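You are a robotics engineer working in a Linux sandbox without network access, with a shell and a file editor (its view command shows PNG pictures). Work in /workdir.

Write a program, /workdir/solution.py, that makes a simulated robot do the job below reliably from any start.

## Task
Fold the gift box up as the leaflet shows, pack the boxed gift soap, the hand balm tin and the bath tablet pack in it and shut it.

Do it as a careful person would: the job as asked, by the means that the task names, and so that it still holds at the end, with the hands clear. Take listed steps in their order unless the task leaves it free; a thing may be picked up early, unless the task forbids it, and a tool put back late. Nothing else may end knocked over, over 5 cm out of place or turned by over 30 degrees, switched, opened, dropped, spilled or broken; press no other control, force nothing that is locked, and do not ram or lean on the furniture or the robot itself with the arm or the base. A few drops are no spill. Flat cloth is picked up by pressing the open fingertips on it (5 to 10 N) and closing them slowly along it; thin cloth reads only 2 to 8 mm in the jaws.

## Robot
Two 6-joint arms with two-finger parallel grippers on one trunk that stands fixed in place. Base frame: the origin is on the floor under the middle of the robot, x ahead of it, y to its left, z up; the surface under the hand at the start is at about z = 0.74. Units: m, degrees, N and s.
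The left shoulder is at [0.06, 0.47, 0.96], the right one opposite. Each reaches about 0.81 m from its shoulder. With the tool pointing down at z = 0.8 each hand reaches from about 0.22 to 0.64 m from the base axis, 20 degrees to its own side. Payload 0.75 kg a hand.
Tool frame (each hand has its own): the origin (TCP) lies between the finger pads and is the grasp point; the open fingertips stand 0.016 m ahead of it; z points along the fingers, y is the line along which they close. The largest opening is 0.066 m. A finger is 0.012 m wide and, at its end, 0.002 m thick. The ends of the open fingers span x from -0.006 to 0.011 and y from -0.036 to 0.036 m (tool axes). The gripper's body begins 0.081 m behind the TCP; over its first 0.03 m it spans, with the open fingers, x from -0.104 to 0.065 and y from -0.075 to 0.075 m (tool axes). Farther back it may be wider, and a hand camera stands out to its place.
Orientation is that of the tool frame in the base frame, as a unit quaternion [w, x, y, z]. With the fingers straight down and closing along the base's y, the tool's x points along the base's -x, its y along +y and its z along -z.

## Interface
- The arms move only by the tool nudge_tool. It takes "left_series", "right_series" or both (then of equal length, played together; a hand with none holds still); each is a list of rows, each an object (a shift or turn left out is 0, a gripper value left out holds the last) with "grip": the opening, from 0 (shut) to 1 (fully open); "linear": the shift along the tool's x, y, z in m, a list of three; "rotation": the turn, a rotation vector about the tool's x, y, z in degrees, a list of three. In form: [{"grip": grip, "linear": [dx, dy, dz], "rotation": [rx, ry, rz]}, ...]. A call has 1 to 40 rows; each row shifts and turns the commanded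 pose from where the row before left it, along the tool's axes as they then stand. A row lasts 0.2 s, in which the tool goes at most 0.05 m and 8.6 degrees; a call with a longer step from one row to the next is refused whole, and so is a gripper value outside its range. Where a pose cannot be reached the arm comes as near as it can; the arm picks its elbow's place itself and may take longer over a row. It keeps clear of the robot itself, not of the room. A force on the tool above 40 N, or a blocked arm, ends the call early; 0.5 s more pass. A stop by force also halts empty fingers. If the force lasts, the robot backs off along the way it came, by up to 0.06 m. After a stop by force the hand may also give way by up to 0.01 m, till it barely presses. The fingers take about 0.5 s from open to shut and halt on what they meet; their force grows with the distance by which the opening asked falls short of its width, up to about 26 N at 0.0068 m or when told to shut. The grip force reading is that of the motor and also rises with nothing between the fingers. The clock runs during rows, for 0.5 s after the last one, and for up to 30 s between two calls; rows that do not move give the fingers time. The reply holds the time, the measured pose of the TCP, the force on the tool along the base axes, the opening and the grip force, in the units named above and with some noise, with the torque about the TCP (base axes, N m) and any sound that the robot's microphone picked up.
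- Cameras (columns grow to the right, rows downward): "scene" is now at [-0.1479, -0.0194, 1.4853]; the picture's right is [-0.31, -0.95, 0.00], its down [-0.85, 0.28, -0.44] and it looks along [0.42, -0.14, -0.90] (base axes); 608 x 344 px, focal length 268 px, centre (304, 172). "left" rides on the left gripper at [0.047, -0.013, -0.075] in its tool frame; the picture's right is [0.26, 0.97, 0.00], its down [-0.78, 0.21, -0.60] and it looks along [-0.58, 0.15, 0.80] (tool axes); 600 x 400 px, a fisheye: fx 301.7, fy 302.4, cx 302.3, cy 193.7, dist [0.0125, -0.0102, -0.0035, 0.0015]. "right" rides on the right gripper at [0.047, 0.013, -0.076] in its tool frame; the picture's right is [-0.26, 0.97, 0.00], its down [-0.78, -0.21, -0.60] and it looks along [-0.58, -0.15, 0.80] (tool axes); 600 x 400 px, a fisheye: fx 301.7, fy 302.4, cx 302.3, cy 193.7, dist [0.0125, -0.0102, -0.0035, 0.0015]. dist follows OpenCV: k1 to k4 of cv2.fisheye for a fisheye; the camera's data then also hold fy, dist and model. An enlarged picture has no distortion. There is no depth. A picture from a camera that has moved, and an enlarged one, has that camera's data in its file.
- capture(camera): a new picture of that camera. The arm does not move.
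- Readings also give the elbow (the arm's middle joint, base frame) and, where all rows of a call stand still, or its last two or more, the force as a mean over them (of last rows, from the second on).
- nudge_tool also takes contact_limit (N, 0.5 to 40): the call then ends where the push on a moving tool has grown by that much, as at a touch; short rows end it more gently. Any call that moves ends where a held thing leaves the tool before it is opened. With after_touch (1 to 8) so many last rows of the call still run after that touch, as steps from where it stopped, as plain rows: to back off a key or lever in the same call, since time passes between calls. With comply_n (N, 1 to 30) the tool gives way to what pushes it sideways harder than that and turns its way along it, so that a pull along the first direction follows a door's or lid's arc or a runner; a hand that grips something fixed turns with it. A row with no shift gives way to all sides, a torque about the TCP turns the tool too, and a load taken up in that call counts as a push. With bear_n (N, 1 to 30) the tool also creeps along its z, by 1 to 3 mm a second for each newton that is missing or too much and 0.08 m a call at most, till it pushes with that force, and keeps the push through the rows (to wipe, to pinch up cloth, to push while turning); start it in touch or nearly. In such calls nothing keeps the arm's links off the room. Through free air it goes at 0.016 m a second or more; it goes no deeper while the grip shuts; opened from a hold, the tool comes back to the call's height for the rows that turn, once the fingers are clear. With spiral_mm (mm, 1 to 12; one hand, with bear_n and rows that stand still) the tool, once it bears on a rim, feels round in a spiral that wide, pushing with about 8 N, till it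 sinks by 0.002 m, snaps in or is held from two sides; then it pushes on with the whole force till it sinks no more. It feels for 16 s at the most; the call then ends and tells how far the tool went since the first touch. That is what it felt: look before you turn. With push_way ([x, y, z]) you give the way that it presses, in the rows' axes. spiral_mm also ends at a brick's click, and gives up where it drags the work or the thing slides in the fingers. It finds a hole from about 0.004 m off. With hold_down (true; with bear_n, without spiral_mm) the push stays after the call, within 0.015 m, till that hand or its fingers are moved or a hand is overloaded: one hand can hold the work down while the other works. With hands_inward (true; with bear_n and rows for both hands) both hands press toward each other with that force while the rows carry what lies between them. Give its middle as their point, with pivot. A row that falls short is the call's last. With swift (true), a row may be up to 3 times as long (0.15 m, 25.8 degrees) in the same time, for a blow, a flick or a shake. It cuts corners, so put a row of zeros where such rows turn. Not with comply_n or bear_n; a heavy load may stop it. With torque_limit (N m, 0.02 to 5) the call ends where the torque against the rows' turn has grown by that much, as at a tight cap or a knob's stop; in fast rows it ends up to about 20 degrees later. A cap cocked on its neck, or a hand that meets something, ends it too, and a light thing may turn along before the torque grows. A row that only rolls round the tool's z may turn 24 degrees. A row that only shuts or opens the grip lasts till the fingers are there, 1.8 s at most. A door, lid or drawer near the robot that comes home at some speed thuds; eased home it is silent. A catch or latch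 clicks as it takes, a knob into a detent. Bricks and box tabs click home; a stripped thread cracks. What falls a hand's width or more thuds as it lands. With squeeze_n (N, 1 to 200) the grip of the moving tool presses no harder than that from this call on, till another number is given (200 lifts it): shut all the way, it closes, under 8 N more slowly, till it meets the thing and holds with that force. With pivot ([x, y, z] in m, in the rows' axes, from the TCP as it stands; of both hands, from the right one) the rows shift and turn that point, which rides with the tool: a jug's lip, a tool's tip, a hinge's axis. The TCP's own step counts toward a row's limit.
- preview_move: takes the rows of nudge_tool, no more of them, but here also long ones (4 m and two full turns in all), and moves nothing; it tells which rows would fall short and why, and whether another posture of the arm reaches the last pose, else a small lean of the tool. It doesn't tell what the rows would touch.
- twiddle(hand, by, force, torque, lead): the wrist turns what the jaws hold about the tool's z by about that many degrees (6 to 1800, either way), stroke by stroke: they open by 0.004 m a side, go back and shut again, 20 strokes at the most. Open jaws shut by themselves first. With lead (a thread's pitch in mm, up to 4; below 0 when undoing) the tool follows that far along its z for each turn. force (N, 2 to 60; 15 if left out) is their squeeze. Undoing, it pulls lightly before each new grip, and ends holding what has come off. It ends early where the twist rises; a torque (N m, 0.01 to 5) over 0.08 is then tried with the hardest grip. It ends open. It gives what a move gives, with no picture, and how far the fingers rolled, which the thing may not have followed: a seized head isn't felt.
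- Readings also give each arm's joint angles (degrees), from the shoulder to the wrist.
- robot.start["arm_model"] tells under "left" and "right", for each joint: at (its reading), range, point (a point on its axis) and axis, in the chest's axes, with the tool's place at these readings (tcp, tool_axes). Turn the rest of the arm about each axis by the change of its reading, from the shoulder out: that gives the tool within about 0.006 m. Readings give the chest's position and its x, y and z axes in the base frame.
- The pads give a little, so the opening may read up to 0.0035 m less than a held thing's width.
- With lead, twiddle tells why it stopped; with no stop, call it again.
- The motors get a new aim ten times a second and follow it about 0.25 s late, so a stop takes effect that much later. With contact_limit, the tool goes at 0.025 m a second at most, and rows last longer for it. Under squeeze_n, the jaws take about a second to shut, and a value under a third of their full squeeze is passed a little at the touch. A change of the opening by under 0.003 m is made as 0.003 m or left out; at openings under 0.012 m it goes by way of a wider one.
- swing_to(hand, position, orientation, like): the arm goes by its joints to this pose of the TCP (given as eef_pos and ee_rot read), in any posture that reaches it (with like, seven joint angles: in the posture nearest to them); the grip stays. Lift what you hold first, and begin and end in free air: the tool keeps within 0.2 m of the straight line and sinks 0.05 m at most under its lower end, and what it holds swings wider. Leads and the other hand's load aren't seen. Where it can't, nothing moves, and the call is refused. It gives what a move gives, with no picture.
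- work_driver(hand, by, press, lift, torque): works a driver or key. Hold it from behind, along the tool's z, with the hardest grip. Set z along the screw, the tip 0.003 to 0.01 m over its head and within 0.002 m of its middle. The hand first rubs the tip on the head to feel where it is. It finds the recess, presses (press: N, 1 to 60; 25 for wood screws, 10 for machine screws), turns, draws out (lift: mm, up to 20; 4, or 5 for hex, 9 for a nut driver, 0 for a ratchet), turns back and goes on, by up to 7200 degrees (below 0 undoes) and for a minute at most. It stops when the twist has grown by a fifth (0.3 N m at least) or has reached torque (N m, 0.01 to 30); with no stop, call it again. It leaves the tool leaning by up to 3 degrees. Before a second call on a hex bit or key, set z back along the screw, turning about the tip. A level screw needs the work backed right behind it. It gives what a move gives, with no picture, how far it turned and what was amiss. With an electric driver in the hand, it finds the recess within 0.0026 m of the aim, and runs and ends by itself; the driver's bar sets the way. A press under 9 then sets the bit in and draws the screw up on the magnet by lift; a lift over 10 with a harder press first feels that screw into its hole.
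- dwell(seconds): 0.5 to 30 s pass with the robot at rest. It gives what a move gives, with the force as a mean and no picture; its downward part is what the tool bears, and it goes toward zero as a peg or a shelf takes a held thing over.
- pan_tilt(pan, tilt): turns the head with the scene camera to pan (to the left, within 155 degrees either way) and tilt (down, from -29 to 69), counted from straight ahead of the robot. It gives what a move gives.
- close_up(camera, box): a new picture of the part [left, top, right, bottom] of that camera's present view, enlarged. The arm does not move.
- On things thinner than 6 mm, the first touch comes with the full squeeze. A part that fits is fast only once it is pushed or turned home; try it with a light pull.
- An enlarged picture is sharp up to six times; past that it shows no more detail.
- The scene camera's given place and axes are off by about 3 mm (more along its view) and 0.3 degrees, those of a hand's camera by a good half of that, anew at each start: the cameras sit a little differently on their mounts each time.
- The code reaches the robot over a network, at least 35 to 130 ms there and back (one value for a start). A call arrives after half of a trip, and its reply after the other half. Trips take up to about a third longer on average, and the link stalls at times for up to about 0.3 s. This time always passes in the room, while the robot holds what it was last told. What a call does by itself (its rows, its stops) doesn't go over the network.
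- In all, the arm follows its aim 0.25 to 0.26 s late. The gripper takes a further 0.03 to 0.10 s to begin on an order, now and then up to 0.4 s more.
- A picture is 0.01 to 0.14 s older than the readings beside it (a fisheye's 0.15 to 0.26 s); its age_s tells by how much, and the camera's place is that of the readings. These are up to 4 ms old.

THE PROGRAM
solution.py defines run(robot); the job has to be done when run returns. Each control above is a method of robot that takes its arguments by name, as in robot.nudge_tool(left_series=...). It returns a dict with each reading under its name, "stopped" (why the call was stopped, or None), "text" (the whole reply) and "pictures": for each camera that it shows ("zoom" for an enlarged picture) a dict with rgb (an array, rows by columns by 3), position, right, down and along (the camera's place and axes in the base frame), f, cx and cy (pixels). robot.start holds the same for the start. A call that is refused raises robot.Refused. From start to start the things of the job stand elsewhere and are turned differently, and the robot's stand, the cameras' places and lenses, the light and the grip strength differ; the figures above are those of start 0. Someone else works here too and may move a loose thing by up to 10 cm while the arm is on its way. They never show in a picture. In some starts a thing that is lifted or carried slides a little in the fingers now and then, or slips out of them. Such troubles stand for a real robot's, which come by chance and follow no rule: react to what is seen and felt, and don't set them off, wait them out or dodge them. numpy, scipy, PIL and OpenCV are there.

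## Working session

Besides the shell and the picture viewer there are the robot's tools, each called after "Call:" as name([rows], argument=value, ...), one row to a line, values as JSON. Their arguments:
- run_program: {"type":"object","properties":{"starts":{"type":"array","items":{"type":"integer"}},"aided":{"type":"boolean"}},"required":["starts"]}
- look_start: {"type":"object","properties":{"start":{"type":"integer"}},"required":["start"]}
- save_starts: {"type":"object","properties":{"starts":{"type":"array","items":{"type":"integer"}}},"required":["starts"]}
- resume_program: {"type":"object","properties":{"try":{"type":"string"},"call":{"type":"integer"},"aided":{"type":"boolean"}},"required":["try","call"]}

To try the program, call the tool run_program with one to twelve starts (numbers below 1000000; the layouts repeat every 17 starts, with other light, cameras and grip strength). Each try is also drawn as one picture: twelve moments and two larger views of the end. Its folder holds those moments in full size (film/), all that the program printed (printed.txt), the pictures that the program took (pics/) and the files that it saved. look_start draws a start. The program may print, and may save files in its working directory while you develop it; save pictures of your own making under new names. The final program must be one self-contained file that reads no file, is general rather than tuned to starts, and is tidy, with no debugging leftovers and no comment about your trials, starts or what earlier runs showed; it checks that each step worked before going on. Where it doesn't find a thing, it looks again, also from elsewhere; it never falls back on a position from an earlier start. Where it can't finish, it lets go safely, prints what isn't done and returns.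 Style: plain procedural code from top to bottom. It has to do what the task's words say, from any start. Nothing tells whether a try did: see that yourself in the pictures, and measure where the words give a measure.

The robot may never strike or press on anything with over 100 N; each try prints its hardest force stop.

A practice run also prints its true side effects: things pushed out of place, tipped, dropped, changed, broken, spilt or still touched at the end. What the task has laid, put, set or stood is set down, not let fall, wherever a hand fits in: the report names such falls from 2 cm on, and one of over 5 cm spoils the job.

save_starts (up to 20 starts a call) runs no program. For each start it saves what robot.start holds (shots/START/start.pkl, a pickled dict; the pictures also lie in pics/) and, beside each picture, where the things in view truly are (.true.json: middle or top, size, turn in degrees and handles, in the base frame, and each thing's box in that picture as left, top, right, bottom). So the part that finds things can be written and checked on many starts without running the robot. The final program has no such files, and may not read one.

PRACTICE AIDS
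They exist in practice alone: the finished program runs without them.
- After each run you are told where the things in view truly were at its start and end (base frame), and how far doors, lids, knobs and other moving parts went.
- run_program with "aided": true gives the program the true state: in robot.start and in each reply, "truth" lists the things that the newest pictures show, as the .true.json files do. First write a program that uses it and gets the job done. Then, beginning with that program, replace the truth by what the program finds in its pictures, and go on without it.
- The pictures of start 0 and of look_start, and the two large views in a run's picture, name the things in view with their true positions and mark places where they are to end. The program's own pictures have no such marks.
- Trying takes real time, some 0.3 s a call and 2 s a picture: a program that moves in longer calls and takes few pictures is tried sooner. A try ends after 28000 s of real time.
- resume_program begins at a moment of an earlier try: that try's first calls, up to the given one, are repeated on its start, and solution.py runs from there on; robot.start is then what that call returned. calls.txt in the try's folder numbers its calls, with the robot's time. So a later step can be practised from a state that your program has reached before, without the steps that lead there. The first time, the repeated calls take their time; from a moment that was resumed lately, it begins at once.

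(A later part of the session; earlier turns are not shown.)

```bash
cd /workdir && cat dev/hands.py
```

```text
# ---------------------------------------------------------------- hand poses, in box-frame terms
OPENING, TIP_EDGE = 66.0, (-1.5, 10.3)    # mm: the jaws' widest gap, and a fingertip's two corners along the tool's x
OWN = {'left': 1.0, 'right': -1.0}        # each hand's own side along y
OTHER = {'left': 'right', 'right': 'left'}
NO_PUSH = np.zeros(3)
SIDES = {1: 'right', -1: 'left'}

# Where a flat panel is caught: a point on its hinge, the ways out to its edge and along it, its length, which way
# round the hand is, the nip in N and how far the hand tilts once the panel stands.
EDGES = {'right': dict(hinge=np.array([86.5, 45, 0]), out=EX, along=EY, length=52.8, flip=-1, nip=12, upright=32),
         'left': dict(hinge=np.array([-86.5, 55, 0]), out=-EX, along=-EY, length=52.8, flip=1, nip=8.5, upright=3),
         'front': dict(hinge=np.array([-55, -81.6, 0]), out=-EY, along=EX, length=113.4, flip=-1, nip=5, upright=0),
         'back': dict(hinge=np.array([-20, 81.6, 0]), out=EY, along=EX, length=251.4, flip=1, nip=5, upright=32)}

# Where the card is held down while the other hand works: hand, x, y, lean and opening.
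HOLDS = {'right': ('right', -30, -30, 30, 50), 'left': ('right', 40, -58, 30, 36),
         'front ear': ('left', 0, 108, 20, 66), 'back ear': ('right', 0, -112, 20, 66),
         'front': ('left', 30, 15, 25, 40), 'lid': ('right', 0, -15, 24, 66)}
SLIDING = {'left': 'front ear', 'right': 'back ear'}


def placed(point, axes, opening, push=NO_PUSH, finger=NO_PUSH, corner=NO_PUSH):
    """The pose that puts the fingertips at a point: between them, or with the pad of the finger that lies toward
    `finger`; with the tip's middle, or with its corner that lies toward `corner`."""
    across = np.sign(axes[:, 1] @ finger) * (opening / 2 + 0.5)
    along = np.mean(TIP_EDGE) + np.sign(axes[:, 0] @ corner) * np.ptp(TIP_EDGE) / 2
    spin = rz(BOX['yaw'])
    return pose(at(*(point - across * axes[:, 1] - along * axes[:, 0])), spin @ axes, opening / OPENING, spin @ push)


def holding(spot, height=2, force=0.0):
    hand, x, y, lean, opening = HOLDS[spot]
    axes = posture(0, lean * OWN[hand], 90 * OWN[hand])
    return placed(np.array([x, y, height]), axes, opening, -force * EZ, corner=OWN[hand] * EY)


def edge_axes(edge, tilt, twist):
    z = -unit(edge['out'] * np.tan(np.radians(8)) + edge['along'] * np.tan(np.radians(tilt)) + EZ)
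    y = unit(np.cross(edge['along'], z)) * edge['flip']
    return turn(np.cross(edge['along'], edge['out']), twist) @ np.c_[np.cross(y, z), y, z]


def catching(edge, gap, height, push=NO_PUSH, tilt=-3, twist=14):
    """One corner of a fingertip beside a flat panel's edge."""
    height += np.ptp(TIP_EDGE) * max(0, cos_sin(tilt)[1])
    point = edge['hinge'] + edge['out'] * (edge['length'] + gap) + EZ * height
    return placed(point, edge_axes(edge, tilt, twist), OPENING, push, edge['out'], -edge['along'])


def carrying(edge, angle, nip=0.0, bend=0.0, depth=9.0):
    """That finger under the panel's end, with the panel at this angle."""
    c, s = cos_sin(angle)
    radial, normal = c * edge['out'] + s * EZ, c * EZ - s * edge['out']
    point = edge['hinge'] + 1.5 * EZ + edge['length'] * radial - 1.5 * normal + 10 * edge['along']
    point -= depth * (EZ if angle < 90 else radial)
    axes = edge_axes(edge, np.interp(angle, [20, 70], [32, edge['upright']]), 0)
    return placed(point, axes, OPENING, bend * normal - nip * radial, edge['out'], edge['along'])


def forking(s, e, angle, opening, force=0.0, height=None, back=1.5):
    """The jaws on both sides of an ear of side s (front e = -1, back e = 1) that stands at this angle."""
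    def ways(a):
        c, n = cos_sin(a)
        return np.array([-s * n, e * c, 0]), np.array([-s * c, -e * n, 0])

    radial, normal = ways(angle)
    z = -unit(EZ - normal * np.tan(np.radians(8)))
    x = unit(np.cross(np.cross(z, ways(max(angle, 2))[0]), z)) * s
    point = np.array([s * 88, e * 78.2, height or np.interp(angle, [45, 110], [13, 32])]) + 45 * radial - back * normal
    return placed(point, np.c_[x, np.cross(z, x), z], opening, force * normal, finger=-normal)


def squaring(s, x, z, force=0.0):
    """A finger outside a side wall."""
    return placed(np.array([s * x, 30, z]), posture(6 * s, 0, -90), 40, -s * force * EX, finger=s * EX)


def astride(y, z, lean, opening, push=NO_PUSH, finger=EY):
    """The jaws across the front wall, over a tab."""
    return placed(np.array([-45, y, z]), posture(0, -lean, 0), opening, push, finger=finger)


def towing(z, opening):
    """The jaws on both faces of the finished front wall."""
    return placed(np.array([0, -78, z]), posture(0, 0, 0), opening)


def rolling(angle):
    """A finger on the inner wall, which points into the box at this angle above the level."""
    c, s = cos_sin(angle)
    y, z = -75 + 34 * c - 2 * s, 54 + 34 * s + 2 * c
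    lean = np.interp(angle, [-70, -15], [0, 25])
    return astride(y, z, lean, 50 if angle > 0 else (y + 84.5) / cos_sin(lean)[0], 4 * np.array([0, s, -c]))


def on_front(x, y, z, lean, opening, force=0.0):
    """Both fingertips on top of the front wall."""
    return placed(np.array([x, y, z]), posture(0, -lean, -90), opening, -force * EZ)


def lid_ways(angle):
    """Along and square to a panel of the lid that points up from the table by this angle."""
    c, s = cos_sin(angle)
    return np.array([0, c, s]), np.array([0, -s, c])


def lid_hinge(back):
    return np.array([0, 81.6, 1.5]) + 52.9 * lid_ways(back)[0]


def lid_slope():
    return BOX['back'] + BOX['lid']


def scooping(angle, lean, depth, opening, pull=0.0):
    """A finger under the end of the straight lid."""
    radial, normal = lid_ways(angle)
    axes = posture(0, lean, 0)
    point = np.array([-10, 81.6, 1.5]) + 251 * radial - 1.5 * normal + depth * axes[:, 2]
    return placed(point, axes, opening, pull * radial, finger=EY)


def on_wing(s, angle, opening, back=0.0):
    """The jaws on both faces of a wing that stands at this angle."""
    along, inward = lid_ways(lid_slope())
    c, n = cos_sin(angle)
    radial, normal = s * c * EX + n * inward, c * inward - s * n * EX
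    z = -unit(along + radial * np.tan(np.radians(np.interp(angle, [10, 90], [0, 35]))))
    point = lid_hinge(BOX['back']) + 82.1 * s * EX + 114 * along + 30 * radial - back * z
    return placed(point, np.c_[np.cross(-normal, z), -normal, z], opening)


def crimping(s, angle, slack=0.0, aside=0.0, below=0.0, back=0.0):
    """One fingertip behind the lid and the other outside a wing that stands at this angle."""
    along, inward = lid_ways(lid_slope())
    c, n = cos_sin(angle)
    hinge = lid_hinge(BOX['back']) + (82.1 + aside) * s * EX + (115 + back) * along - below * inward
    lower = hinge - 30 * s * EX - 1.5 * inward
    upper = hinge + 30 * (s * c * EX + n * inward) + 1.5 * (s * n * EX - c * inward)
    y = s * unit(lower - upper)
    z = -unit(along + np.cross(y, along) * np.interp(angle, [90, 160], [0.2, 0]))
    return placed((upper + lower) / 2, np.c_[np.cross(y, z), y, z], min(np.linalg.norm(upper - lower) + slack, OPENING))


def on_flap(slope, angle, opening, back=0.0):
    """The jaws on both faces of the flap, with the lid at this slope."""
    radial, normal = lid_ways(slope + angle)
    point = lid_hinge(slope - BOX['lid']) + 153.5 * lid_ways(slope)[0] + (20 + back) * radial
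    return placed(point, np.c_[-EX, -normal, -radial], opening)


def behind_lid(slope, gap=0.0, force=0.0, out=132, lean=0):
    """Both fingertips on the outside of the lid, so far out from its hinge."""
    along, inward = lid_ways(slope)
    point = lid_hinge(min(slope - max(BOX['lid'], 0), 89)) + out * along - (1.5 + gap) * inward
    axes = posture(0, lean + np.interp(slope, [26, 90, 135, 180], [70, 18, 12, 14]), -90)
    return placed(point, axes, 50, force * inward, corner=inward + 0.01 * EY)


def behind_box(gap, z=42, force=0.0):
    return placed(np.array([0, 84.5 + gap, z]), posture(0, 30, -90), 50, -force * EY, corner=-EY)


def tucking(slope, flap, force=0.0, back=0.0, down=30, weight=0.5):
    """One fingertip on the lid and the other so far down its flap."""
    along, inward = lid_ways(slope)
    radial, normal = lid_ways(slope + flap)
    corner = lid_hinge(88) + 153.5 * along
    upper, lower = corner - 18 * along - 1.5 * inward, corner + down * radial - 1.5 * normal
    y = unit(upper - lower)
    z = np.cross(-EX, y)
    return placed((upper + lower) / 2 - back * z, np.c_[-EX, y, z], np.linalg.norm(upper - lower) - 1,
                  force * normal + weight * inward * (back == 0))


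def on_lid(y, z, lean, force=0.0):
    return placed(np.array([0, y, z]), posture(0, -lean, 0), 46, -force * EZ, finger=EY)
```

```bash
cd /workdir && cat dev/motion.py dev/model.py; cat dev/x_t.py dev/x_full.py dev/dbg.py; cat mk
```

```text
# ---------------------------------------------------------------- moving the arms
FRICTION = np.array([0.29, 0.62, 0.50, 0.15, 0.15, 0.33])    # degrees by which a moving joint trails
STIFFNESS = np.radians([84., 265., 227., 40., 70., 10.4])    # N m for each degree of a joint's give
ROW_SHIFT, ROW_TURN = 0.048, 8.3
TABLE = 0.74
ARM = {hand: {'offset': np.zeros(6), 'drag': np.zeros(6), 'trim': np.zeros(6)} for hand in HANDS}
LAST = {}
CLICKS = []


class Trouble(Exception):
    pass


def sag(hand, q):
    """Degrees by which gravity pulls each joint past its command."""
    elbow, wrist, _, axes = links(hand, q)
    m = MIRROR[hand]
    out = rz(m * q[0])[:, 0]
    fore = rz(m * q[0]) @ ry(q[1] + q[2] - 90)
    a, b, c = (elbow - shoulder(hand)) @ out, (wrist - elbow) @ out, 0.1 * axes[:, 2] @ out
    g = np.cross(0.1 * axes[:, 2], -EZ)
    return np.array([0, 2.2 * a + 1.3 * b + 1.35 * c + 0.24, 1.03 * b + 0.57 * c + 0.33,
                     8.3 * m * g @ fore[:, 0], 3.7 * g @ (fore @ rx(m * q[3]))[:, 1], 0])


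def note(reply):
    LAST.clear()
    LAST.update(reply)
    for hand in HANDS:
        ARM[hand]['q'] = read_joints(hand, reply)
    for sounds in re.findall(r'heard: (.*)', reply['text']):
        CLICKS.extend([reply['time_s']] * sounds.count('click'))
    return reply


def wait(robot, seconds):
    note(robot.dwell(seconds=seconds))


def where(hand):
    """True fingertip and tool axes."""
    return forward(hand, ARM[hand]['q'] + ARM[hand]['offset'])


def pose(tip, axes, grip=None, push=(0, 0, 0)):
    """Where the fingertips are to be, the opening (0 to 1, None keeps it) and the force that they are to exert."""
    return np.array(tip, float), axes, grip, np.array(push, float)


def goal(hand):
    """The pose that the hand was last sent to."""
    return ARM[hand]['goal']


def levers(hand, q):
    """How the fingertip moves with each joint, in m a radian."""
    tip = forward(hand, q)[0]
    return np.array([(forward(hand, q + 0.01 * e)[0] - tip) / np.radians(0.01) for e in np.eye(6)])


def joints_for(hand, tip, axes):
    q = inverse(hand, tip, axes)
    if q is None or np.any(q < LOW - 4) or np.any(q > HIGH + 2):
        raise Trouble('the %s hand cannot reach %s' % (hand, np.round(tip, 3).tolist()))
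    return q - ARM[hand]['offset']


def take_stock(hand):
    """A stop makes the pose that the hand has its command, from which it then sags a little."""
    arm, q = ARM[hand], ARM[hand]['q']
    arm.update(command=forward(hand, q - 0.6 * sag(hand, q)), aim=q, drag=np.zeros(6), trim=np.zeros(6),
               goal=pose(*where(hand), arm['goal'][2] if 'goal' in arm else 1.0))


def swing(robot, hand, tip, axes):
    arm, q = ARM[hand], joints_for(hand, tip, axes)
    drag = np.sign(q - arm['q'])
    led = q - sag(hand, q) + FRICTION * drag
    command = forward(hand, led)
    stopped = note(robot.swing_to(hand=hand, position=(command[0] - TCP_TO_TIP * command[1][:, 2]).tolist(),
                                  orientation=to_quat(command[1]), like=np.insert(led, 2, 0.0).tolist()))['stopped']
    if stopped:
        take_stock(hand)
        raise Trouble(stopped)
    arm.update(command=command, aim=q, drag=drag, trim=np.zeros(6), goal=pose(tip, axes, goal(hand)[2]))


def rows_to(hand, tip, axes, count):
    """Rows that take the hand's command to this pose."""
    tip0, axes0 = ARM[hand]['command']
    shift = (tip - TCP_TO_TIP * axes[:, 2]) - (tip0 - TCP_TO_TIP * axes0[:, 2])
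    spin = rotvec(axes0.T @ axes)
    ARM[hand]['command'] = (tip, axes)
    return [{'linear': ((axes0 @ from_rotvec(spin * k / count)).T @ shift / count).tolist(),
             'rotation': (spin / count).tolist(), 'grip': float(goal(hand)[2])} for k in range(count)]


def play(robot, options=None, carrying=False, **paths):
    """Follow poses, one a row, leading each joint by its friction, its sag and its give under the push."""
    joints = {hand: [joints_for(hand, *step[:2]) for step in path] for hand, path in paths.items()}
    series, reached = {hand: [] for hand in paths}, []
    for k in range(max(len(path) for path in paths.values())):
        commands, count = {}, 1
        for hand, path in paths.items():
            arm, q = ARM[hand], joints[hand][min(k, len(path) - 1)]
            tip, axes, grip, push = path[min(k, len(path) - 1)]
            aim = q + (levers(hand, q) @ push / STIFFNESS if push.any() else 0)
            arm['drag'] = np.clip(arm['drag'] + (q - arm['aim']) / 0.1, -1, 1)
            arm['aim'], arm['goal'] = q, (tip, axes, goal(hand)[2] if grip is None else grip, push)
            tip, axes = commands[hand] = forward(hand, aim - sag(hand, q) + FRICTION * arm['drag'] + arm['trim'])
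            tip0, axes0 = arm['command']
            shift = np.linalg.norm(tip - tip0 - TCP_TO_TIP * (axes[:, 2] - axes0[:, 2]))
            count = max(count, int(np.ceil(max(shift / ROW_SHIFT, np.linalg.norm(rotvec(axes0.T @ axes)) / ROW_TURN))))
        for hand in paths:
            series[hand] += rows_to(hand, *commands[hand], count)
        reached += [k] * count
    for first in range(0, len(reached), 40):
        rows = {hand + '_series': rows[first:first + 40] for hand, rows in series.items()}
        reply = note(robot.nudge_tool(**rows, **(options or {})))
        stopped = reply['stopped'] or ''.join(re.findall(r'.*out of reach.*', reply['text']))
        if stopped:
            for hand in paths:
                take_stock(hand)
            row = re.search(r'row (\d+)', stopped)
            if carrying or 'left the tool' not in stopped or not row:
                raise Trouble(stopped)
            # Card that gives way between the jaws reads as a lost load: go on from that row.
            k = reached[min(first + int(row[1]), len(reached)) - 1]
            return play(robot, options, **{hand: path[min(k, len(path) - 1):] for hand, path in paths.items()})


def line(start, end, step=0.03, spin=7.0):
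    """Poses along the straight way between two poses."""
    way = rotvec(start[1].T @ end[1])
    count = max(1, int(np.ceil(max(np.linalg.norm(end[0] - start[0]) / step, np.linalg.norm(way) / spin,
                                   np.linalg.norm((end[3] - start[3]) * [1, 1, 0.4]) / 2.0))))
    return [(start[0] + (end[0] - start[0]) * k / count, start[1] @ from_rotvec(way * k / count), end[2],
             start[3] + (end[3] - start[3]) * k / count) for k in range(1, count + 1)]


def route(hand, poses, step=0.03, spin=7.0):
    path = [goal(hand)]
    for target in poses:
        path += line(path[-1], pose(*target), step, spin)
    return path[1:]


def move(robot, hand, *poses, step=0.03, carrying=False, **options):
    play(robot, options, carrying, **{hand: route(hand, poses, step)})


def settle(robot, hand, within=0.001, carrying=False):
    """In free air, take out what is left between the hand and its goal."""
    arm = ARM[hand]
    for _ in range(3):
        if np.linalg.norm(where(hand)[0] - goal(hand)[0]) < within:
            break
        miss = arm['aim'] - arm['q']
        arm['trim'] = np.clip(arm['trim'] + np.where(miss * arm['drag'] > 0, miss, 0), -0.4, 0.4)
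        arm['drag'] = np.where(np.abs(miss) > 0.08, np.sign(miss), arm['drag'])
        play(robot, None, carrying, **{hand: [goal(hand)]})


def insist(robot, hand, way, most, within=0.0015):
    """Push harder along this way, up to so many newtons, till the fingertips have got to their goal."""
    for _ in range(4):
        tip, axes, grip, push = goal(hand)
        short = (tip - where(hand)[0]) @ way
        if abs(short) < within or (short > 0 and push @ way >= most - 0.1):
            break
        give = np.radians(1) * np.sum((levers(hand, ARM[hand]['q']) @ way) ** 2 / STIFFNESS)
        move(robot, hand, (tip, axes, grip, push + way * min(short / give, most - push @ way)))


# ---------------------------------------------------------------- the blank
# Box frame: origin under the middle of the floor, x to the right side, y to the lid. Sizes in mm, on the flat blank.
CARD = 3.0


def mirrored(points):
    return [(-x, y) for x, y in reversed(points)]


def both_halves(points):
    return points + mirrored(points)


def blank_panels():
    """name: (parent, hinge point, hinge axis, outline); a positive turn about the axis folds the panel up."""
    panels = {
        'floor': (None, (0, 0), (1, 0), both_halves([(86.5, -81.6), (86.5, 81.6)])),
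        'front': ('floor', (0, -81.6), (-1, 0), both_halves([(87.5, -134.6), (87.5, -81.6)])),
        'top': ('front', (0, -134.6), (-1, 0), both_halves([(84, -141.3), (84, -134.6)])),
        'inner': ('top', (0, -141.3), (-1, 0), both_halves([(29, -192), (32, -195), (63, -195), (66, -192),
                                                            (81, -192), (84, -141.3)])),
        'back': ('floor', (0, 81.6), (1, 0), both_halves([(86.5, 81.6), (86.5, 134.5)])),
        'lid': ('back', (0, 134.5), (1, 0), both_halves([(82.3, 134.5), (82.3, 288)])),
        'flap': ('lid', (0, 288), (1, 0), both_halves([(77.5, 288), (65.7, 333)]))}
    side = [(86.5, -78.5), (139.3, -78.5), (139.3, 78.5), (86.5, 78.5)]
    ear = [(90, 78.5), (137.6, 78.5), (137.6, 118), (128, 138.3), (90, 138.3)]
    wing = [(82.3, 141.5), (92, 143.5), (101.5, 149), (110, 158), (118.5, 172), (126.7, 190.5), (126.7, 264),
            (82.3, 281)]
    for name, s, flip in (('right', 1, list), ('left', -1, mirrored)):
        panels[name] = ('floor', (86.5 * s, 0), (0, -s), flip(side))
        panels[name + ' back ear'] = (name, (0, 78.2), (1, 0), flip(ear))
        panels[name + ' front ear'] = (name, (0, -78.2), (-1, 0), flip([(x, -y) for x, y in reversed(ear)]))
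        panels[name + ' wing'] = ('lid', (82.1 * s, 0), (0, -s), flip(wing))
    return panels


PANELS = blank_panels()
BOX = {'x': 0.0, 'y': 0.0, 'yaw': 0.0, **{name: 0.0 for name in PANELS if name != 'floor'}}


def panel_frames(box):
    """name: (turn, shift) that take flat blank coordinates (mm, z from the card's middle) to the base frame (m)."""
    frames = {'floor': (rz(box['yaw']) / 1000, np.array([box['x'], box['y'], TABLE + CARD / 2000]))}
    for name, (parent, point, axis, _) in PANELS.items():
        if parent:
            spin, shift = frames[parent]
            fold = rx(axis[0] * box[name]) if axis[0] else ry(axis[1] * box[name])
            point = np.array([*point, 0.0])
            frames[name] = (spin @ fold, shift + spin @ (point - fold @ point))
    return frames


def panel_corners(box, z=0.0):
    """name: the panel's corners in the base frame, so many mm off the card's middle."""
    return {name: np.c_[PANELS[name][3], np.full(len(PANELS[name][3]), z)] @ spin.T + shift
            for name, (spin, shift) in panel_frames(box).items()}


def box_outline(box):
    """Points along the edges of all panels."""
    return np.vstack([corners + (np.roll(corners, -1, 0) - corners) * k
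                      for corners in panel_corners(box).values() for k in (0, 0.25, 0.5, 0.75)])


def at(x, y, z):
    """A point given in mm in the box frame, in the base frame."""
    return np.array([BOX['x'], BOX['y'], TABLE]) + rz(BOX['yaw']) @ np.array([x, y, z]) / 1000


def in_box(point):
    return rz(-BOX['yaw']) @ (point - at(0, 0, 0)) * 1000


def blank_mask(scale, yaw, size):
    """The flat blank seen from above, in a square picture around the floor's middle."""
    mask = np.zeros((size, size), np.uint8)
    for _, _, _, outline in PANELS.values():
        points = np.array(outline) @ rz(yaw)[:2, :2].T / 1000 * scale + (size - 1) / 2
        cv2.fillPoly(mask, [np.round(points * 16).astype(np.int32)], 1, shift=4)
    return mask


def blank_rim():
    """Points along the flat blank's outer edge, with their outward directions."""
    mask = cv2.morphologyEx(blank_mask(1000, 0, 801), cv2.MORPH_CLOSE, np.ones((7, 7), np.uint8))
    points, outward = [], []
    for _, _, _, outline in PANELS.values():
        for a, b in zip(np.array(outline, float), np.roll(np.array(outline, float), -1, 0)):
            count = int(np.linalg.norm(b - a) / 6)
            normal = unit([(b - a)[1], -(b - a)[0]])
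            for k in range(count):
                point = a + (b - a) * (k + 0.5) / count
                if not any(mask[tuple(np.round(point + normal * d + 400).astype(int)[::-1])] for d in (3, 8)):
                    points.append([*point, CARD / 2])
                    outward.append([*normal, 0])
    return np.array(points), np.array(outward)
def run(robot):
    load_state(robot); ANG.clear()
    front_stays(robot); log(ANG, [ (t['name'],t.get('now')) for t in LAST['truth']])
    snap(robot,-45,-75,25,50); snap(robot,45,-75,25,50)
    press_tabs(robot,'right')
    front_stays(robot); log(ANG)
    snap(robot,-45,-75,25,50); snap(robot,45,-75,25,50)
_run=run
def logged(what,step):
    def go(robot):
        log('==== '+what,LAST['time_s']); say(what); wait(robot,.5); step(robot)
        if step is survey:
            save_room(); pickle.dump(dict(scene=slim(SCENE['view']),GIFTS=GIFTS,ARM=ARM,BOX=BOX,MOUNT=MOUNT),open('survey.pkl','wb'))
    return what,go
def run(robot):
    global STEPS,print,take_stock
    STEPS=[logged(*s) for s in STEPS[FIRST:LAST_STEP]]
    if not DRY: print=lambda *a:log('PRINT',*a)
    if 'STATE' in globals():
        load_state(robot); _stock=take_stock; skip=[1,1]
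        take_stock=lambda h:skip.pop() if skip else _stock(h)
        if 'left_eef_pos' not in robot.start or DRY: robot.start=dict(LAST)
    _run(robot)
    log('==== end',LAST['time_s'])


import pickle, base64, os
np.set_printoptions(precision=1, suppress=True, linewidth=220)
DRY=bool(os.environ.get('DRY'))
ANG = {}; CAM={}; GAUGE={}; OUT=[]; DATA=[]
SHORT = {'left side':'L','right side':'R','left front ear':'lf','right front ear':'rf','left back ear':'lb','right back ear':'rb','front wall':'F','wall top':'T','inner wall':'I','back wall':'B','lid':'D','lid flap':'P','left lid wing':'lw','right lid wing':'rw'}
def truth():
    out=[]
    for t in LAST.get('truth',[]):
        n=t['name'][9:]
        if n in SHORT and 'now' in t:
            if abs(t['now']-ANG.get(n,0))>=.9: out.append('%s=%.0f'%(SHORT[n],t['now'])); ANG[n]=t['now']
        if t['name']=='gift box':
            b=(t['centre'],t['yaw'],t['tilt'])
            if b!=ANG.get('box'): out.append('box=%.0f,%.0f,%.0f y%.0f t%.0f'%(*np.array(b[0])*1000-[0,0,740],b[1],b[2])); ANG['box']=b
    return ' '.join(out)
B=at; inB=in_box
def tool(a,b,c): return posture(a,b,c,BOX['yaw'])
def F(x,y,z): return rz(BOX['yaw'])@np.array([x,y,z],float)
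def log(*a):
    OUT.append(' '.join(str(x) for x in a)); open('out.txt','w').write('\n'.join(OUT)+'\n')
def iv(v): return '(%s)'%','.join('%.0f'%(x+0) for x in np.round(v)+0)
def say(tag,*hands):
    s='%s t=%.1f '%(tag,LAST['time_s'])
    for h in hands:
        s+='%s%s e%s f%s o%.0f '%(h[0],iv(inB(where(h)[0])),iv(rz(-BOX['yaw'])@(where(h)[0]-goal(h)[0])*1000),iv(rz(-BOX['yaw'])@LAST[h+'_contact_force']),LAST[h+'_opening']*1000)
    log(s+truth())
def snap(robot,x=0,y=0,z=30,size=130):
    c=SCENE['view']; d=B(x,y,z)-c['position']; k=c['f']/(d@c['along'])
    u,v=c['cx']+k*d@c['right'],c['cy']+k*d@c['down']; w=size/1000*k
    robot.close_up(camera='scene',box=[int(u-w*1.5),int(v-w*.85),int(u+w*1.5),int(v+w*.85)])
KEEP=['ARM','BOX','MOUNT','ANG','GAUGE','GIFTS','HELD']
def save_room():
    pickle.dump((ROOM,{a:b for a,b in SCENE['view'].items() if a not in('rgb','light','green','warm','red')}),open('room.pkl','wb'))
def save_state():
    pickle.dump((LAST['time_s'],{k:globals()[k] for k in KEEP if k in globals()}),open('states.pkl','ab'))
def load_state(robot):
    import zlib
    for k,v in pickle.loads(zlib.decompress(base64.b64decode(STATE))).items(): globals()[k].update(v)
    for k in ROOM: ROOM[k]=ROOM[k].astype('f4')
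    save_room()
    for k in GIFTS.values(): k.setdefault('misses',0)
    for h in HANDS: ARM[h].setdefault('goal',pose(*forward(h,ARM[h]['aim']+ARM[h]['offset']),1.0))
    if 'left_eef_pos' in robot.start and not DRY: note(robot.start)
    elif not DRY: note(robot.dwell(seconds=.5))
    else: robot.load(ARM); note(robot.dwell(seconds=.5))
_note=note
STD=('time_s','left_','right_','chest','head pan','left joints allow','right joints allow','stops so far')
def note(reply):
    extra=[l for l in reply['text'].split('\n') if l and not l.startswith(STD)]
    if extra: log('  !! '+' | '.join(extra)[:400])
    _note(reply)
    if not DRY: save_state()
    return reply
def ang(k):
    if DRY: return -35
    for t in LAST.get('truth',[]):
        if SHORT.get(t['name'][9:])==k: return t['now']
    return ANG.get({v:n for n,v in SHORT.items()}[k],0)
def true_box():
    for t in LAST.get('truth',[]):
        if t['name']=='gift box': return np.array([t['centre'][0],t['centre'][1],t['yaw']])
def follow_truth():
    t=true_box()
    if t is None: return
    if 'd' not in GAUGE: GAUGE['d']=np.array([BOX['x'],BOX['y'],BOX['yaw']])-t
    BOX['x'],BOX['y'],BOX['yaw']=t+GAUGE['d']
#!/usr/bin/env python3
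"""mk EXP [aided=1] [steps=a:b] [run=PREFIX t=TIME] [dry=0,1,2]"""
import sys,os,glob,pickle,base64,zlib,subprocess,numpy as np
os.chdir('/workdir'); exp=sys.argv[1]; o=dict(a.split('=') for a in sys.argv[2:])
parts=['kin','motion','model','vision','setup','things','hands','room','track','folds','steps','dbg','aided',exp]
a,b=(o.get('steps',':').split(':'))
src=''
for p in parts:
    if p=='aided': src+='\nAIDED=%s; FIRST=%s; LAST_STEP=%s\n'%(o.get('aided','1'),a or 0,b or 99)
    if os.path.exists('dev/%s.py'%p): src+=open('dev/%s.py'%p).read()
if 'run' in o:
    d=glob.glob('runs/%s*'%o['run'])[0]
    f=open(d+'/states.pkl','rb'); S=[]
    while f.peek(1): S.append(pickle.load(f))
    t,st=min(S[::-1],key=lambda s:abs(s[0]-float(o['t'])))
    room,view=pickle.load(open(d+'/room.pkl','rb'))
    st['ROOM']={k:np.clip(v,-120,120).round().astype('i1') for k,v in room.items()}; st['SCENE']={'view':view}
    src+='\nSTATE=%r\n'%base64.b64encode(zlib.compress(pickle.dumps(st)))
    c=[l.split() for l in open(d+'/calls.txt') if l[0].isdigit()]
    print('resume',d[5:],'call',[(l[0],l[2]) for l in c if abs(float(l[1])-t)<.06],t)
open('solution.py','w').write(src); compile(src,'solution.py','exec')
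if 'run' in o and 'dry' not in o: os.system('python3 dev/dry.py 2>&1 | tail -24')
ps=[subprocess.Popen(['python3','dev/dry.py',s]+(['v'] if 'v' in o else []),stdout=subprocess.PIPE,stderr=subprocess.STDOUT,text=True) for s in o.get('dry','').split(',') if s]
for p in ps: print(p.communicate()[0].rstrip()[-3500:])
```

```bash
cd /workdir && cat dev/things.py dev/track.py; ls -d runs/* tries/* 2>/dev/null | tail -20; ls
```

```text
# ---------------------------------------------------------------- finding the gifts
GIFT_SIZES = {'soap': (75, 48, 22), 'tin': (48, 48, 20), 'tablets': (85, 36, 20)}    # mm, in the order of packing
GIFT_AREA = ((0.21, -0.44), (0.70, 0.20))
GIFTS = {}
FINE = 0.001


def gift_rim(name):
    """Points on the four sides of a gift's top (of the tin: its label), in mm, and their outward directions."""
    k = np.linspace(-0.85, 0.85, 12)
    if name == 'tin':
        outward = np.array([np.c_[cos_sin(90 * side + 45 * k)] for side in range(4)])
        return 21.5 * outward, outward
    half = np.array(GIFT_SIZES[name][:2]) / 2
    outward = np.array([np.tile(np.round(cos_sin(90 * side)), (len(k), 1)) for side in range(4)])
    return (outward + outward[..., ::-1] * k[:, None]) * half, outward


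def gift_likeness(name, light, green, warm, table):
    """How much each spot has this gift's colours, from 0 to 1."""
    def rising(value, low, high):
        return np.clip((value - low) / (high - low), 0, 1)

    light, green, warm = light - table[0], green - table[1], warm - table[2]
    lit = rising(light, -1.1, -0.8)
    if name == 'soap':
        return lit * rising(-green - 0.5 * warm, 0.2, 0.28)
    if name == 'tin':
        return lit * rising(warm, 0.33, 0.5) * rising(-green, 0.08, 0.14)
    ink = cv2.morphologyEx(light, cv2.MORPH_BLACKHAT, np.ones((7, 7), np.uint8))
    return cv2.dilate(rising(ink, 0.08, 0.2) * lit * rising(green, -0.08, -0.03), np.ones((3, 3), np.uint8))


def fit_gift(name, colours, likeness, start):
    """Lay the gift's outline on the edges near this cell of the maps: (score, x, y, yaw)."""
    rim, outward = gift_rim(name)
    best = (0, *start, 0)
    for reach, step, yaws in ((21, 3, np.arange(0, 180, 5)), (3, 1, np.arange(-5, 5.1, 1))):
        shifts = np.mgrid[-reach:reach + 1:step, -reach:reach + 1:step].reshape(2, -1).T + best[1:3]
        tried = []
        for yaw in [0] if name == 'tin' else best[3] + yaws:
            def read(image, points):
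                cells = np.round(shifts[:, None, None] + points @ rz(yaw)[:2, :2].T).astype(int)
                return image[np.clip(cells[..., 1], 0, len(image) - 1), np.clip(cells[..., 0], 0, image.shape[1] - 1)]

            width = 1 + step / 2
            contrast = (read(colours, rim - width * outward) - read(colours, rim + width * outward)).mean(2)
            sides = np.sqrt(np.minimum(np.linalg.norm(contrast, axis=2), 1.2))
            inside = np.mean([read(likeness, rim * k).mean((1, 2)) for k in (0.25, 0.5, 0.75)], axis=0)
            score = (sides.mean(1) + sides.min(1)) / 2 * np.minimum(1, inside / 0.35)
            tried.append((score.max(), *shifts[score.argmax()], yaw))
        best = max(tried)
    return best


def find_gift(view, name, low, high, floor=0.0):
    """Look for a gift between these corners of the table: (score, place of its top's middle, yaw)."""
    x, y = np.meshgrid(*(np.arange(a, b, FINE) for a, b in zip(low, high)))
    top = TABLE + (floor + GIFT_SIZES[name][2]) / 1000
    pixels = project(view, np.dstack([x, y, np.full_like(x, top)]))
    table = view_table(view)
    maps = [np.nan_to_num(sample(view[key], pixels), nan=fill) for key, fill in zip(('light', 'green', 'warm'), table)]
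    likeness = gift_likeness(name, *maps, table).astype(np.float32)
    colours = np.dstack(maps) * [1, 2, 1]
    heat, found = cv2.GaussianBlur(likeness, (0, 0), 12), []
    for _ in range(3):
        _, peak, _, cell = cv2.minMaxLoc(heat)
        score, i, j, yaw = fit_gift(name, colours, likeness, cell)
        found.append((score * min(1, peak / 0.4), np.array([low[0] + i * FINE, low[1] + j * FINE, top]), float(yaw)))
        cv2.circle(heat, cell, 35, 0, -1)
    return max(found, key=lambda hit: hit[0])


def gift_views(robot):
    """Ever more looks for the gifts, with the corners of what each covers: all at once, closer with the head turned
    to either side, and from the right hand's camera above the box."""
    def between(low, high):
        return zoom(robot, [(x, y, TABLE) for x in (low[0], high[0]) for y in (low[1], high[1])], 0), low, high

    yield between(*GIFT_AREA)
    for pan, y in ((-10, -0.3), (-30, -0.55), (10, -0.05), (30, 0.2)):
        turn_head(robot, pan)
        looked = between((0.2, y), (0.78, y + 0.35))
        turn_head(robot)
        yield looked
    for x in (0.28, 0.42):
        swing(robot, 'right', np.array([x, -0.06, 0.97]), posture(0, -20, 0))
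        view = look(robot, 'right')
        swing(robot, 'right', *PARK['right'])
        yield view, (x - 0.16, -0.25), (x + 0.16, 0.15)


def find_gifts(robot):
    missing = list(GIFT_SIZES)
    for looks, (view, low, high) in enumerate(gift_views(robot)):
        for name in list(missing):
            score, place, yaw = find_gift(view, name, low, high)
            packed = BOX['inner'] > 80 and np.abs(in_box(place)[:2]).max() < 80
            if packed:
                _, place, yaw = find_gift(view, name, place[:2] - 0.07, place[:2] + 0.07, CARD)
            if score > (0.4 if looks else 0.25):
                GIFTS.setdefault(name, {'misses': 0}).update(name=name, place=place, yaw=yaw, packed=packed)
                missing.remove(name)
        seen_gifts(view, missing)  # DEBUG
        if not missing:
            return
    raise Trouble('the %s cannot be found' % missing[0])


def sight_gift(robot, hand, gift):
    """Look at a gift with the camera of the hand that is above it; returns whether it is still there."""
    score, place, yaw = find_gift(look(robot, hand), gift['name'], gift['place'][:2] - 0.08, gift['place'][:2] + 0.08,
                                  CARD * gift['packed'])
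    off = np.linalg.norm(place - gift['place'])
    seen_gift(gift, score, place, yaw)  # DEBUG
    if score > 0.55 and off < 0.03:
        gift.update(place=place, yaw=gift['yaw'] + (yaw - gift['yaw'] + 90) % 180 - 90)
        return True
    return score > 0.15 and off < 0.012


def gift_distance(gift, points):
    """mm from a gift's outline to each point, seen from above."""
    local = np.abs(1000 * (points - gift['place']) @ rz(gift['yaw']))[:, :2]
    if gift['name'] == 'tin':
        return np.linalg.norm(local, axis=1) - 24
    beyond = local - np.array(GIFT_SIZES[gift['name']][:2]) / 2
    return np.linalg.norm(np.maximum(beyond, 0), axis=1) + np.minimum(beyond.max(1), 0)


def loose_gifts():
    return [gift for gift in GIFTS.values() if not gift['packed']]


# ---------------------------------------------------------------- following the box
def edge_samples():
    """Points along the panels' edges: the panel's number, the point, the way out and whether the card is cut there."""
    def on_hinge(name, point):
        _, through, axis, _ = PANELS[name]
        return abs((point - through) @ np.array(axis)[::-1]) < 0.6

    rows = []
    for number, (name, (_, _, _, outline)) in enumerate(PANELS.items()):
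        children = [child for child in PANELS if PANELS[child][0] == name]
        for a, b in zip(np.array(outline, float), np.roll(np.array(outline, float), -1, 0)):
            count = round(np.linalg.norm(b - a) / 5)
            for point in (a + (b - a) * (k + 0.5) / count for k in range(count)):
                if not any(on_hinge(child, point) for child in children):
                    rows.append((number, [*point, 0], unit([(b - a)[1], -(b - a)[0], 0]), not on_hinge(name, point)))
    return [np.array(column) for column in zip(*rows)]


def panel_stencils():
    stencils = np.zeros((len(PANELS), 700, 700), np.uint8)
    for stencil, (_, _, _, outline) in zip(stencils, PANELS.values()):
        cv2.fillPoly(stencil, [np.round(np.array(outline) + 350).astype(np.int32)], 1)
    return stencils.astype(bool)


EDGE_PANEL, EDGE_POINT, EDGE_OUT, EDGE_CUT = edge_samples()
STENCILS = panel_stencils()
PLACE = ('x', 'y', 'yaw')
FOLDS = {name: (-70, 135, 2) if 'ear' in name else (0, 95, 1) if name in ('front', 'back', 'lid') else (0, 135, 2)
         for name in PANELS if name not in ('floor', 'top', 'inner')}    # the angles at which each is sought


def box_view(view):
    """Add where nothing dark hides the box, and where card (1) or table (-1) shows in front of the table."""
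    table_light, table_green, _ = view_table(view)
    lit = cv2.morphologyEx(np.uint8(view['light'] > table_light - 0.85), cv2.MORPH_CLOSE, np.ones((5, 5), np.uint8))
    place, axes = pose = camera_pose(view)
    rows, columns = np.indices(lit.shape)
    rays = np.dstack([columns - view['cx'], rows - view['cy'], np.full(lit.shape, view['f'])]) @ axes.T
    ground = place + rays * (TABLE - place[2]) / np.minimum(rays[..., 2:], -1)
    on_table = room_at('table', ground.reshape(-1, 3)).reshape(lit.shape) > 2
    return dict(view, pose=pose, card=np.clip((table_green - 0.08 - view['green']) / 0.05, -1, 1) * lit * on_table,
                lit=cv2.erode(lit, np.ones((5, 5), np.uint8)).astype(np.float32))


def silhouette(view, box):
    mask = np.zeros(view['card'].shape, np.uint8)
    for corners in panel_corners(box).values():
        cv2.fillPoly(mask, [np.round(project(view, corners, view['pose']) * 16).astype(np.int32)], 1, shift=4)
    return mask


def covered_card(view, box):
    """By how much the box's silhouette covers more card than table."""
    return view['card'][silhouette(view, box) > 0].sum() * (900 / view['f']) ** 2 / 50


def edges_in_space(box):
    spins, shifts = (np.array(part) for part in zip(*panel_frames(box).values()))
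    return spins, shifts, np.einsum('nij,nj->ni', spins[EDGE_PANEL], EDGE_POINT) + shifts[EDGE_PANEL]


def edge_profiles(view, box, offsets):
    """The edges in sight, as indices, pixels and ways out, and how much speaks for each at these offsets: a step from
    card to table at the silhouette, and a brown line where a cut faces the camera."""
    spins, shifts, points = edges_in_space(box)
    out, face, eye = np.einsum('nij,nj->ni', spins[EDGE_PANEL], EDGE_OUT), spins[EDGE_PANEL, :, 2], view['pose'][0]
    near, far = (points + 0.5 * out - shifts[:, None]) @ spins * 1e6, (eye - shifts[:, None]) @ spins * 1e6
    share = near[..., 2:] / (near[..., 2:] - far[..., 2:] + 1e-9)
    i, j = np.clip(near + share * (far - near) + 350.5, 0, 699).astype(int).transpose(2, 0, 1)[:2]
    hidden = np.any(STENCILS[np.arange(len(PANELS))[:, None], j, i] & (share[..., 0] > 0.004), axis=0)
    pixels, ahead, beside, above = project(view, points + np.array([0 * out, out, 1000 * np.cross(out, face), face]),
                                           view['pose'])
    across = (beside - pixels)[:, ::-1] * [1, -1]
    across *= np.sign(np.sum(across * (ahead - pixels), 1, keepdims=True)) / (np.hypot(*across.T)[:, None] + 1e-9)
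    half = CARD / 2 * (np.abs(np.sum(across * (above - pixels), 1)) + ~EDGE_CUT * np.sum(across * (ahead - pixels), 1))
    outside = (pixels + across * (half[:, None] + 3))[None]
    outer = (sample(silhouette(view, box), outside)[0] == 0) & (np.abs(sample(view['card'], outside)[0]) > 0)
    cut = EDGE_CUT & (half > 0.6) & (np.sum(out * (eye - points), 1) > 0)
    seen = np.flatnonzero((outer | cut) & ~hidden & (sample(view['lit'], pixels[None])[0] > 0.5))
    if not len(seen):
        return seen, pixels[seen], across[seen], np.zeros((0, len(offsets)))
    pixels, across, half, outer, cut = (part[seen, None] for part in (pixels, across, half, outer, cut))

    def read(name, beyond):
        return np.nan_to_num(sample(view[name], pixels + across * (offsets + beyond)[..., None]))

    step = np.tanh(sum(read('red', half - d) - read('red', half + d) for d in (0.7, 2.5)) / 0.25)
    brown = read('red', 0) - np.maximum(read('red', -half - 2), read('red', half + 2))
    dark = np.minimum(read('light', -half - 2), read('light', half + 2)) - read('light', 0)
    ridge = np.tanh(20 * np.maximum(brown, 0) + 2 * np.maximum(dark, 0))
    return seen, pixels[:, 0], across[:, 0], outer * (np.maximum(step, 0) - 0.35) + cut * (ridge - 0.2 * half)


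def edge_support(view, box):
    """The panel's number and the support for each edge point in sight."""
    seen, _, _, shown = edge_profiles(view, box, np.array([-1.5, 0, 1.5]))
    return EDGE_PANEL[seen], shown.max(1, initial=-1)


def agreement(view, box):
    return covered_card(view, box) + 1.5 * edge_support(view, box)[1].sum()


def shift_onto_card(view, box):
    """Move and turn the box, in ever smaller steps, as long as it covers the card better."""
    best = covered_card(view, box)
    for step in (0.016, 0.008, 0.004):
        for _ in range(20):
            tried = [dict(box, x=box['x'] + step * i, y=box['y'] + step * j, yaw=box['yaw'] + 300 * step * k)
                     for i, j, k in np.vstack([np.eye(3), -np.eye(3), (0.5, 0, 1), (-0.5, 0, -1)])]
            scores = [covered_card(view, other) for other in tried]
            if max(scores) <= best + 1:
                break
            best, box = max(scores), tried[int(np.argmax(scores))]
    return box


def free_folds(box):
    """The folds that the rolled front wall or the lid, pushed over, does not hold."""
    held = ('left', 'right', 'front', 'left front ear', 'right front ear') * int(box['inner'] > 80)
    held += ('back', 'left back ear', 'right back ear') * int(box['back'] > 85)
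    return [name for name in FOLDS if name not in held]


def fit_edges(view, box, moved, reaches):
    """Lay the box's edges on those in the picture; of its folds, those that were moved may change the most."""
    def misfit(values):
        points = edges_in_space(dict(box, **dict(zip(spreads, values))))[2][seen[found]]
        return np.sum((project(view, points, view['pose']) - pixels[found]) * across[found], 1) - offset[found]

    spreads = {'x': 0.02, 'y': 0.02, 'yaw': 8.0}
    spreads.update({name: 4.0 if name in moved else 1.5 if abs(box[name]) > 10 else 0.3 for name in free_folds(box)
                    if name in moved or abs(box[name]) > 1})
    centre = np.array([box[name] for name in spreads])
    for reach in reaches:
        offsets = np.arange(-reach, reach + 0.1, 0.25)
        seen, pixels, across, shown = edge_profiles(view, box, offsets)
        found, offset = shown.max(1, initial=0) > 0.1, offsets[np.argmax(shown - 0.01 * np.abs(offsets), axis=1)]
        values = least_misfit(misfit, [box[name] for name in spreads], np.array(list(spreads.values())), centre,
                              max(1.5, reach / 2.5))[0]
        box = dict(box, **dict(zip(spreads, values)))
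    return box


def merit(view, box, guess):
    """The picture's agreement, less a little for each fold that is far from the guess."""
    return agreement(view, box) - sum(min(abs(box[name] - guess[name]) / 3, 6) for name in FOLDS)


def seek_folds(view, box, names):
    """Try these folds at all angles."""
    for name in names:
        tried = [box] + [dict(box, **{name: angle}) for angle in np.arange(*FOLDS[name])]
        box = max(tried, key=lambda other: merit(view, other, box))
    return fit_edges(view, box, names, (5, 3, 3))


def fit_box(view, guess, moved):
    """(merit, box): the box's place and folds as the picture shows them, beginning with this guess."""
    moved = [name for name in free_folds(guess) if name in moved]
    box = seek_folds(view, fit_edges(view, shift_onto_card(view, guess), moved, (10, 5)), moved)
    panels, support = edge_support(view, box)
    amiss = [name for k, name in enumerate(PANELS)
             if name in free_folds(box) and np.sum(support[panels == k] < 0) > max(7, 0.55 * np.sum(panels == k))]
    box = seek_folds(view, box, amiss) if amiss else box
    return merit(view, box, guess), box


def observe(robot, *outcomes):
    """Look where the box is and how it is folded; the outcomes are angles that the last move may have left."""
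    moved = [name for outcome in outcomes for name in outcome]
    for margin in (8, 8, 45, 8, 90, 8):
        guesses = [dict(BOX, **outcome) for outcome in outcomes + ({},)]
        view = box_view(zoom(robot, np.vstack([box_outline(guess) for guess in guesses]), margin))
        box = max((fit_box(view, guess, moved) for guess in guesses), key=lambda fit: fit[0])[1]
        support = edge_support(view, box)[1]
        clear = np.sum(support > 0) > max(70, 0.7 * len(support))
        seen_box(view, box, support, outcomes)  # DEBUG
        if clear and margin < 10 and np.hypot(box['x'] - BOX['x'], box['y'] - BOX['y']) < 0.025:
            return BOX.update(box)
        if np.sum(support > 0) > max(50, 0.4 * len(support)):
            BOX.update({name: box[name] for name in PLACE})
    raise Trouble('the gift box cannot be made out')
runs/070_start50
runs/070_start56
runs/070_start59
runs/070_start61
runs/071_start59
runs/072_start102
runs/072_start103
runs/072_start104
runs/072_start105
runs/072_start106
runs/072_start107
runs/072_start108
runs/072_start109
runs/072_start110
runs/072_start111
runs/072_start112
runs/072_start113
runs/073_start108
runs/073_start112
runs/074_start112
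__pycache__
dev
final
mk
old
pics
runs
shots
solution.py
start0
tmp
```

```bash
cd /workdir && cat runs/074_start112/out.txt | cut -c1-250; ls runs/074_start112/pics; sed -n 360,470p runs/072_start112/calls.txt | cut -c1-140; dev/lg 073 112 620 720 | cut -c1-200
```

```text
  !! 4.86 times; it has an f, cx and cy of its own
OBS t=663.6 @(380,36,-3) 234 0.93  moved(-17,-39,-2) | err(1,1,0) I=109 T=70
OBS t=663.6 @(380,36,-3) 233 0.94  moved(0,0,0) | err(1,1,0) 
{'box': ([0.379, 0.032, 0.741], -3.0, 0), 'right side': 90.3, 'right back ear': 83.7, 'inner wall': 108.6, 'left back ear': 85.2, 'right front ear': 89.6, 'front wall': 89.8, 'wall top': 69.6, 'left side': 90.0, 'left front ear': 89.6} [('gift box', 
pressed 16 t=678.6 r(-31,-77,58) e(-1,-1,2) f(-2,-4,23) o20 
pressed 20 t=680.0 r(-31,-77,58) e(-1,-1,2) f(0,1,25) o20 
pressed 24 t=681.5 r(-31,-77,58) e(-1,-1,2) f(-2,-2,32) o20 
pressed 28 t=682.9 r(-31,-77,58) e(-1,-1,2) f(-2,-2,34) o20 
pressed 32 t=684.4 r(-31,-77,58) e(-1,-1,2) f(0,-1,36) o20 
OBS t=689.5 @(380,36,-3) 232 0.94  moved(0,0,0) | err(1,1,0) 
{'box': ([0.379, 0.032, 0.741], -3.0, 0), 'right side': 90.3, 'right back ear': 83.7, 'inner wall': 108.6, 'left back ear': 85.2, 'right front ear': 89.6, 'front wall': 89.8, 'wall top': 69.6, 'left side': 90.0, 'left front ear': 89.6}
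434_zoom.json
434_zoom.png
435_zoom.json
435_zoom.png
436_zoom.json
436_zoom.png
437_zoom.json
437_zoom.png
438_zoom.json
438_zoom.png
452_zoom.json
452_zoom.png
453_zoom.json
453_zoom.png
454_zoom.json
454_zoom.png
360 614.9 s close_up
361 617.4 s swing_to
362 619.1 s nudge_tool
363 620.6 s nudge_tool
364 622.5 s nudge_tool
365 625.2 s nudge_tool
366 629.1 s nudge_tool
367 630.7 s nudge_tool
368 632.0 s nudge_tool
369 634.6 s swing_to
370 634.8 s close_up
371 637.6 s swing_to
372 639.5 s nudge_tool
373 640.8 s nudge_tool
374 642.6 s nudge_tool
375 648.4 s nudge_tool
376 650.6 s nudge_tool
377 653.5 s nudge_tool
378 654.9 s nudge_tool
379 657.1 s dwell
380 658.5 s nudge_tool
381 659.8 s nudge_tool
382 661.4 s nudge_tool
383 663.5 s swing_to
384 663.6 s close_up
385 669.2 s swing_to
386 670.6 s nudge_tool
387 671.7 s nudge_tool
388 672.6 s nudge_tool
389 673.5 s nudge_tool
390 674.4 s nudge_tool
391 675.6 s nudge_tool
392 677.5 s nudge_tool
393 678.9 s nudge_tool
394 680.4 s nudge_tool
395 681.9 s nudge_tool
396 683.3 s nudge_tool
397 686.3 s nudge_tool
398 688.9 s swing_to
399 689.1 s close_up
400 694.2 s swing_to
401 696.2 s nudge_tool
402 698.1 s nudge_tool
403 701.2 s nudge_tool
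404 703.0 s nudge_tool
405 704.3 s nudge_tool
406 705.6 s nudge_tool
407 706.4 s nudge_tool
408 708.4 s swing_to
409 710.3 s nudge_tool
410 711.8 s nudge_tool
411 713.2 s nudge_tool
412 715.5 s swing_to
413 715.6 s close_up
414 718.2 s close_up
415 721.1 s close_up
416 731.5 s close_up
417 734.2 s swing_to
418 736.1 s nudge_tool
419 737.9 s nudge_tool
420 738.1 s close_up
421 740.0 s swing_to
422 741.6 s nudge_tool
423 743.3 s nudge_tool
424 746.3 s nudge_tool
425 748.5 s nudge_tool
426 751.9 s nudge_tool
427 753.4 s nudge_tool
428 755.5 s dwell
429 757.0 s nudge_tool
430 758.3 s nudge_tool
431 759.9 s nudge_tool
432 762.1 s swing_to
433 762.3 s close_up
434 766.9 s swing_to
435 768.6 s nudge_tool
436 770.2 s nudge_tool
437 773.3 s nudge_tool
438 775.5 s nudge_tool
439 778.3 s nudge_tool
440 779.8 s nudge_tool
441 781.9 s dwell
442 783.4 s nudge_tool
443 784.6 s nudge_tool
444 786.3 s nudge_tool
445 788.4 s swing_to
446 788.6 s close_up
447 792.8 s swing_to
448 794.5 s nudge_tool
449 796.1 s nudge_tool
450 798.9 s nudge_tool
451 800.4 s nudge_tool
452 802.0 s nudge_tool
453 804.9 s nudge_tool
454 806.3 s nudge_tool
455 808.4 s dwell
456 809.9 s nudge_tool
457 811.1 s nudge_tool
458 812.8 s nudge_tool
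459 815.0 s swing_to
460 815.1 s close_up
461 819.3 s swing_to
462 821.0 s nudge_tool
463 822.6 s nudge_tool
464 825.7 s nudge_tool
465 827.4 s nudge_tool
466 830.2 s nudge_tool
467 832.8 s nudge_tool
468 834.9 s dwell
469 836.4 s nudge_tool
470 837.6 s nudge_tool
```

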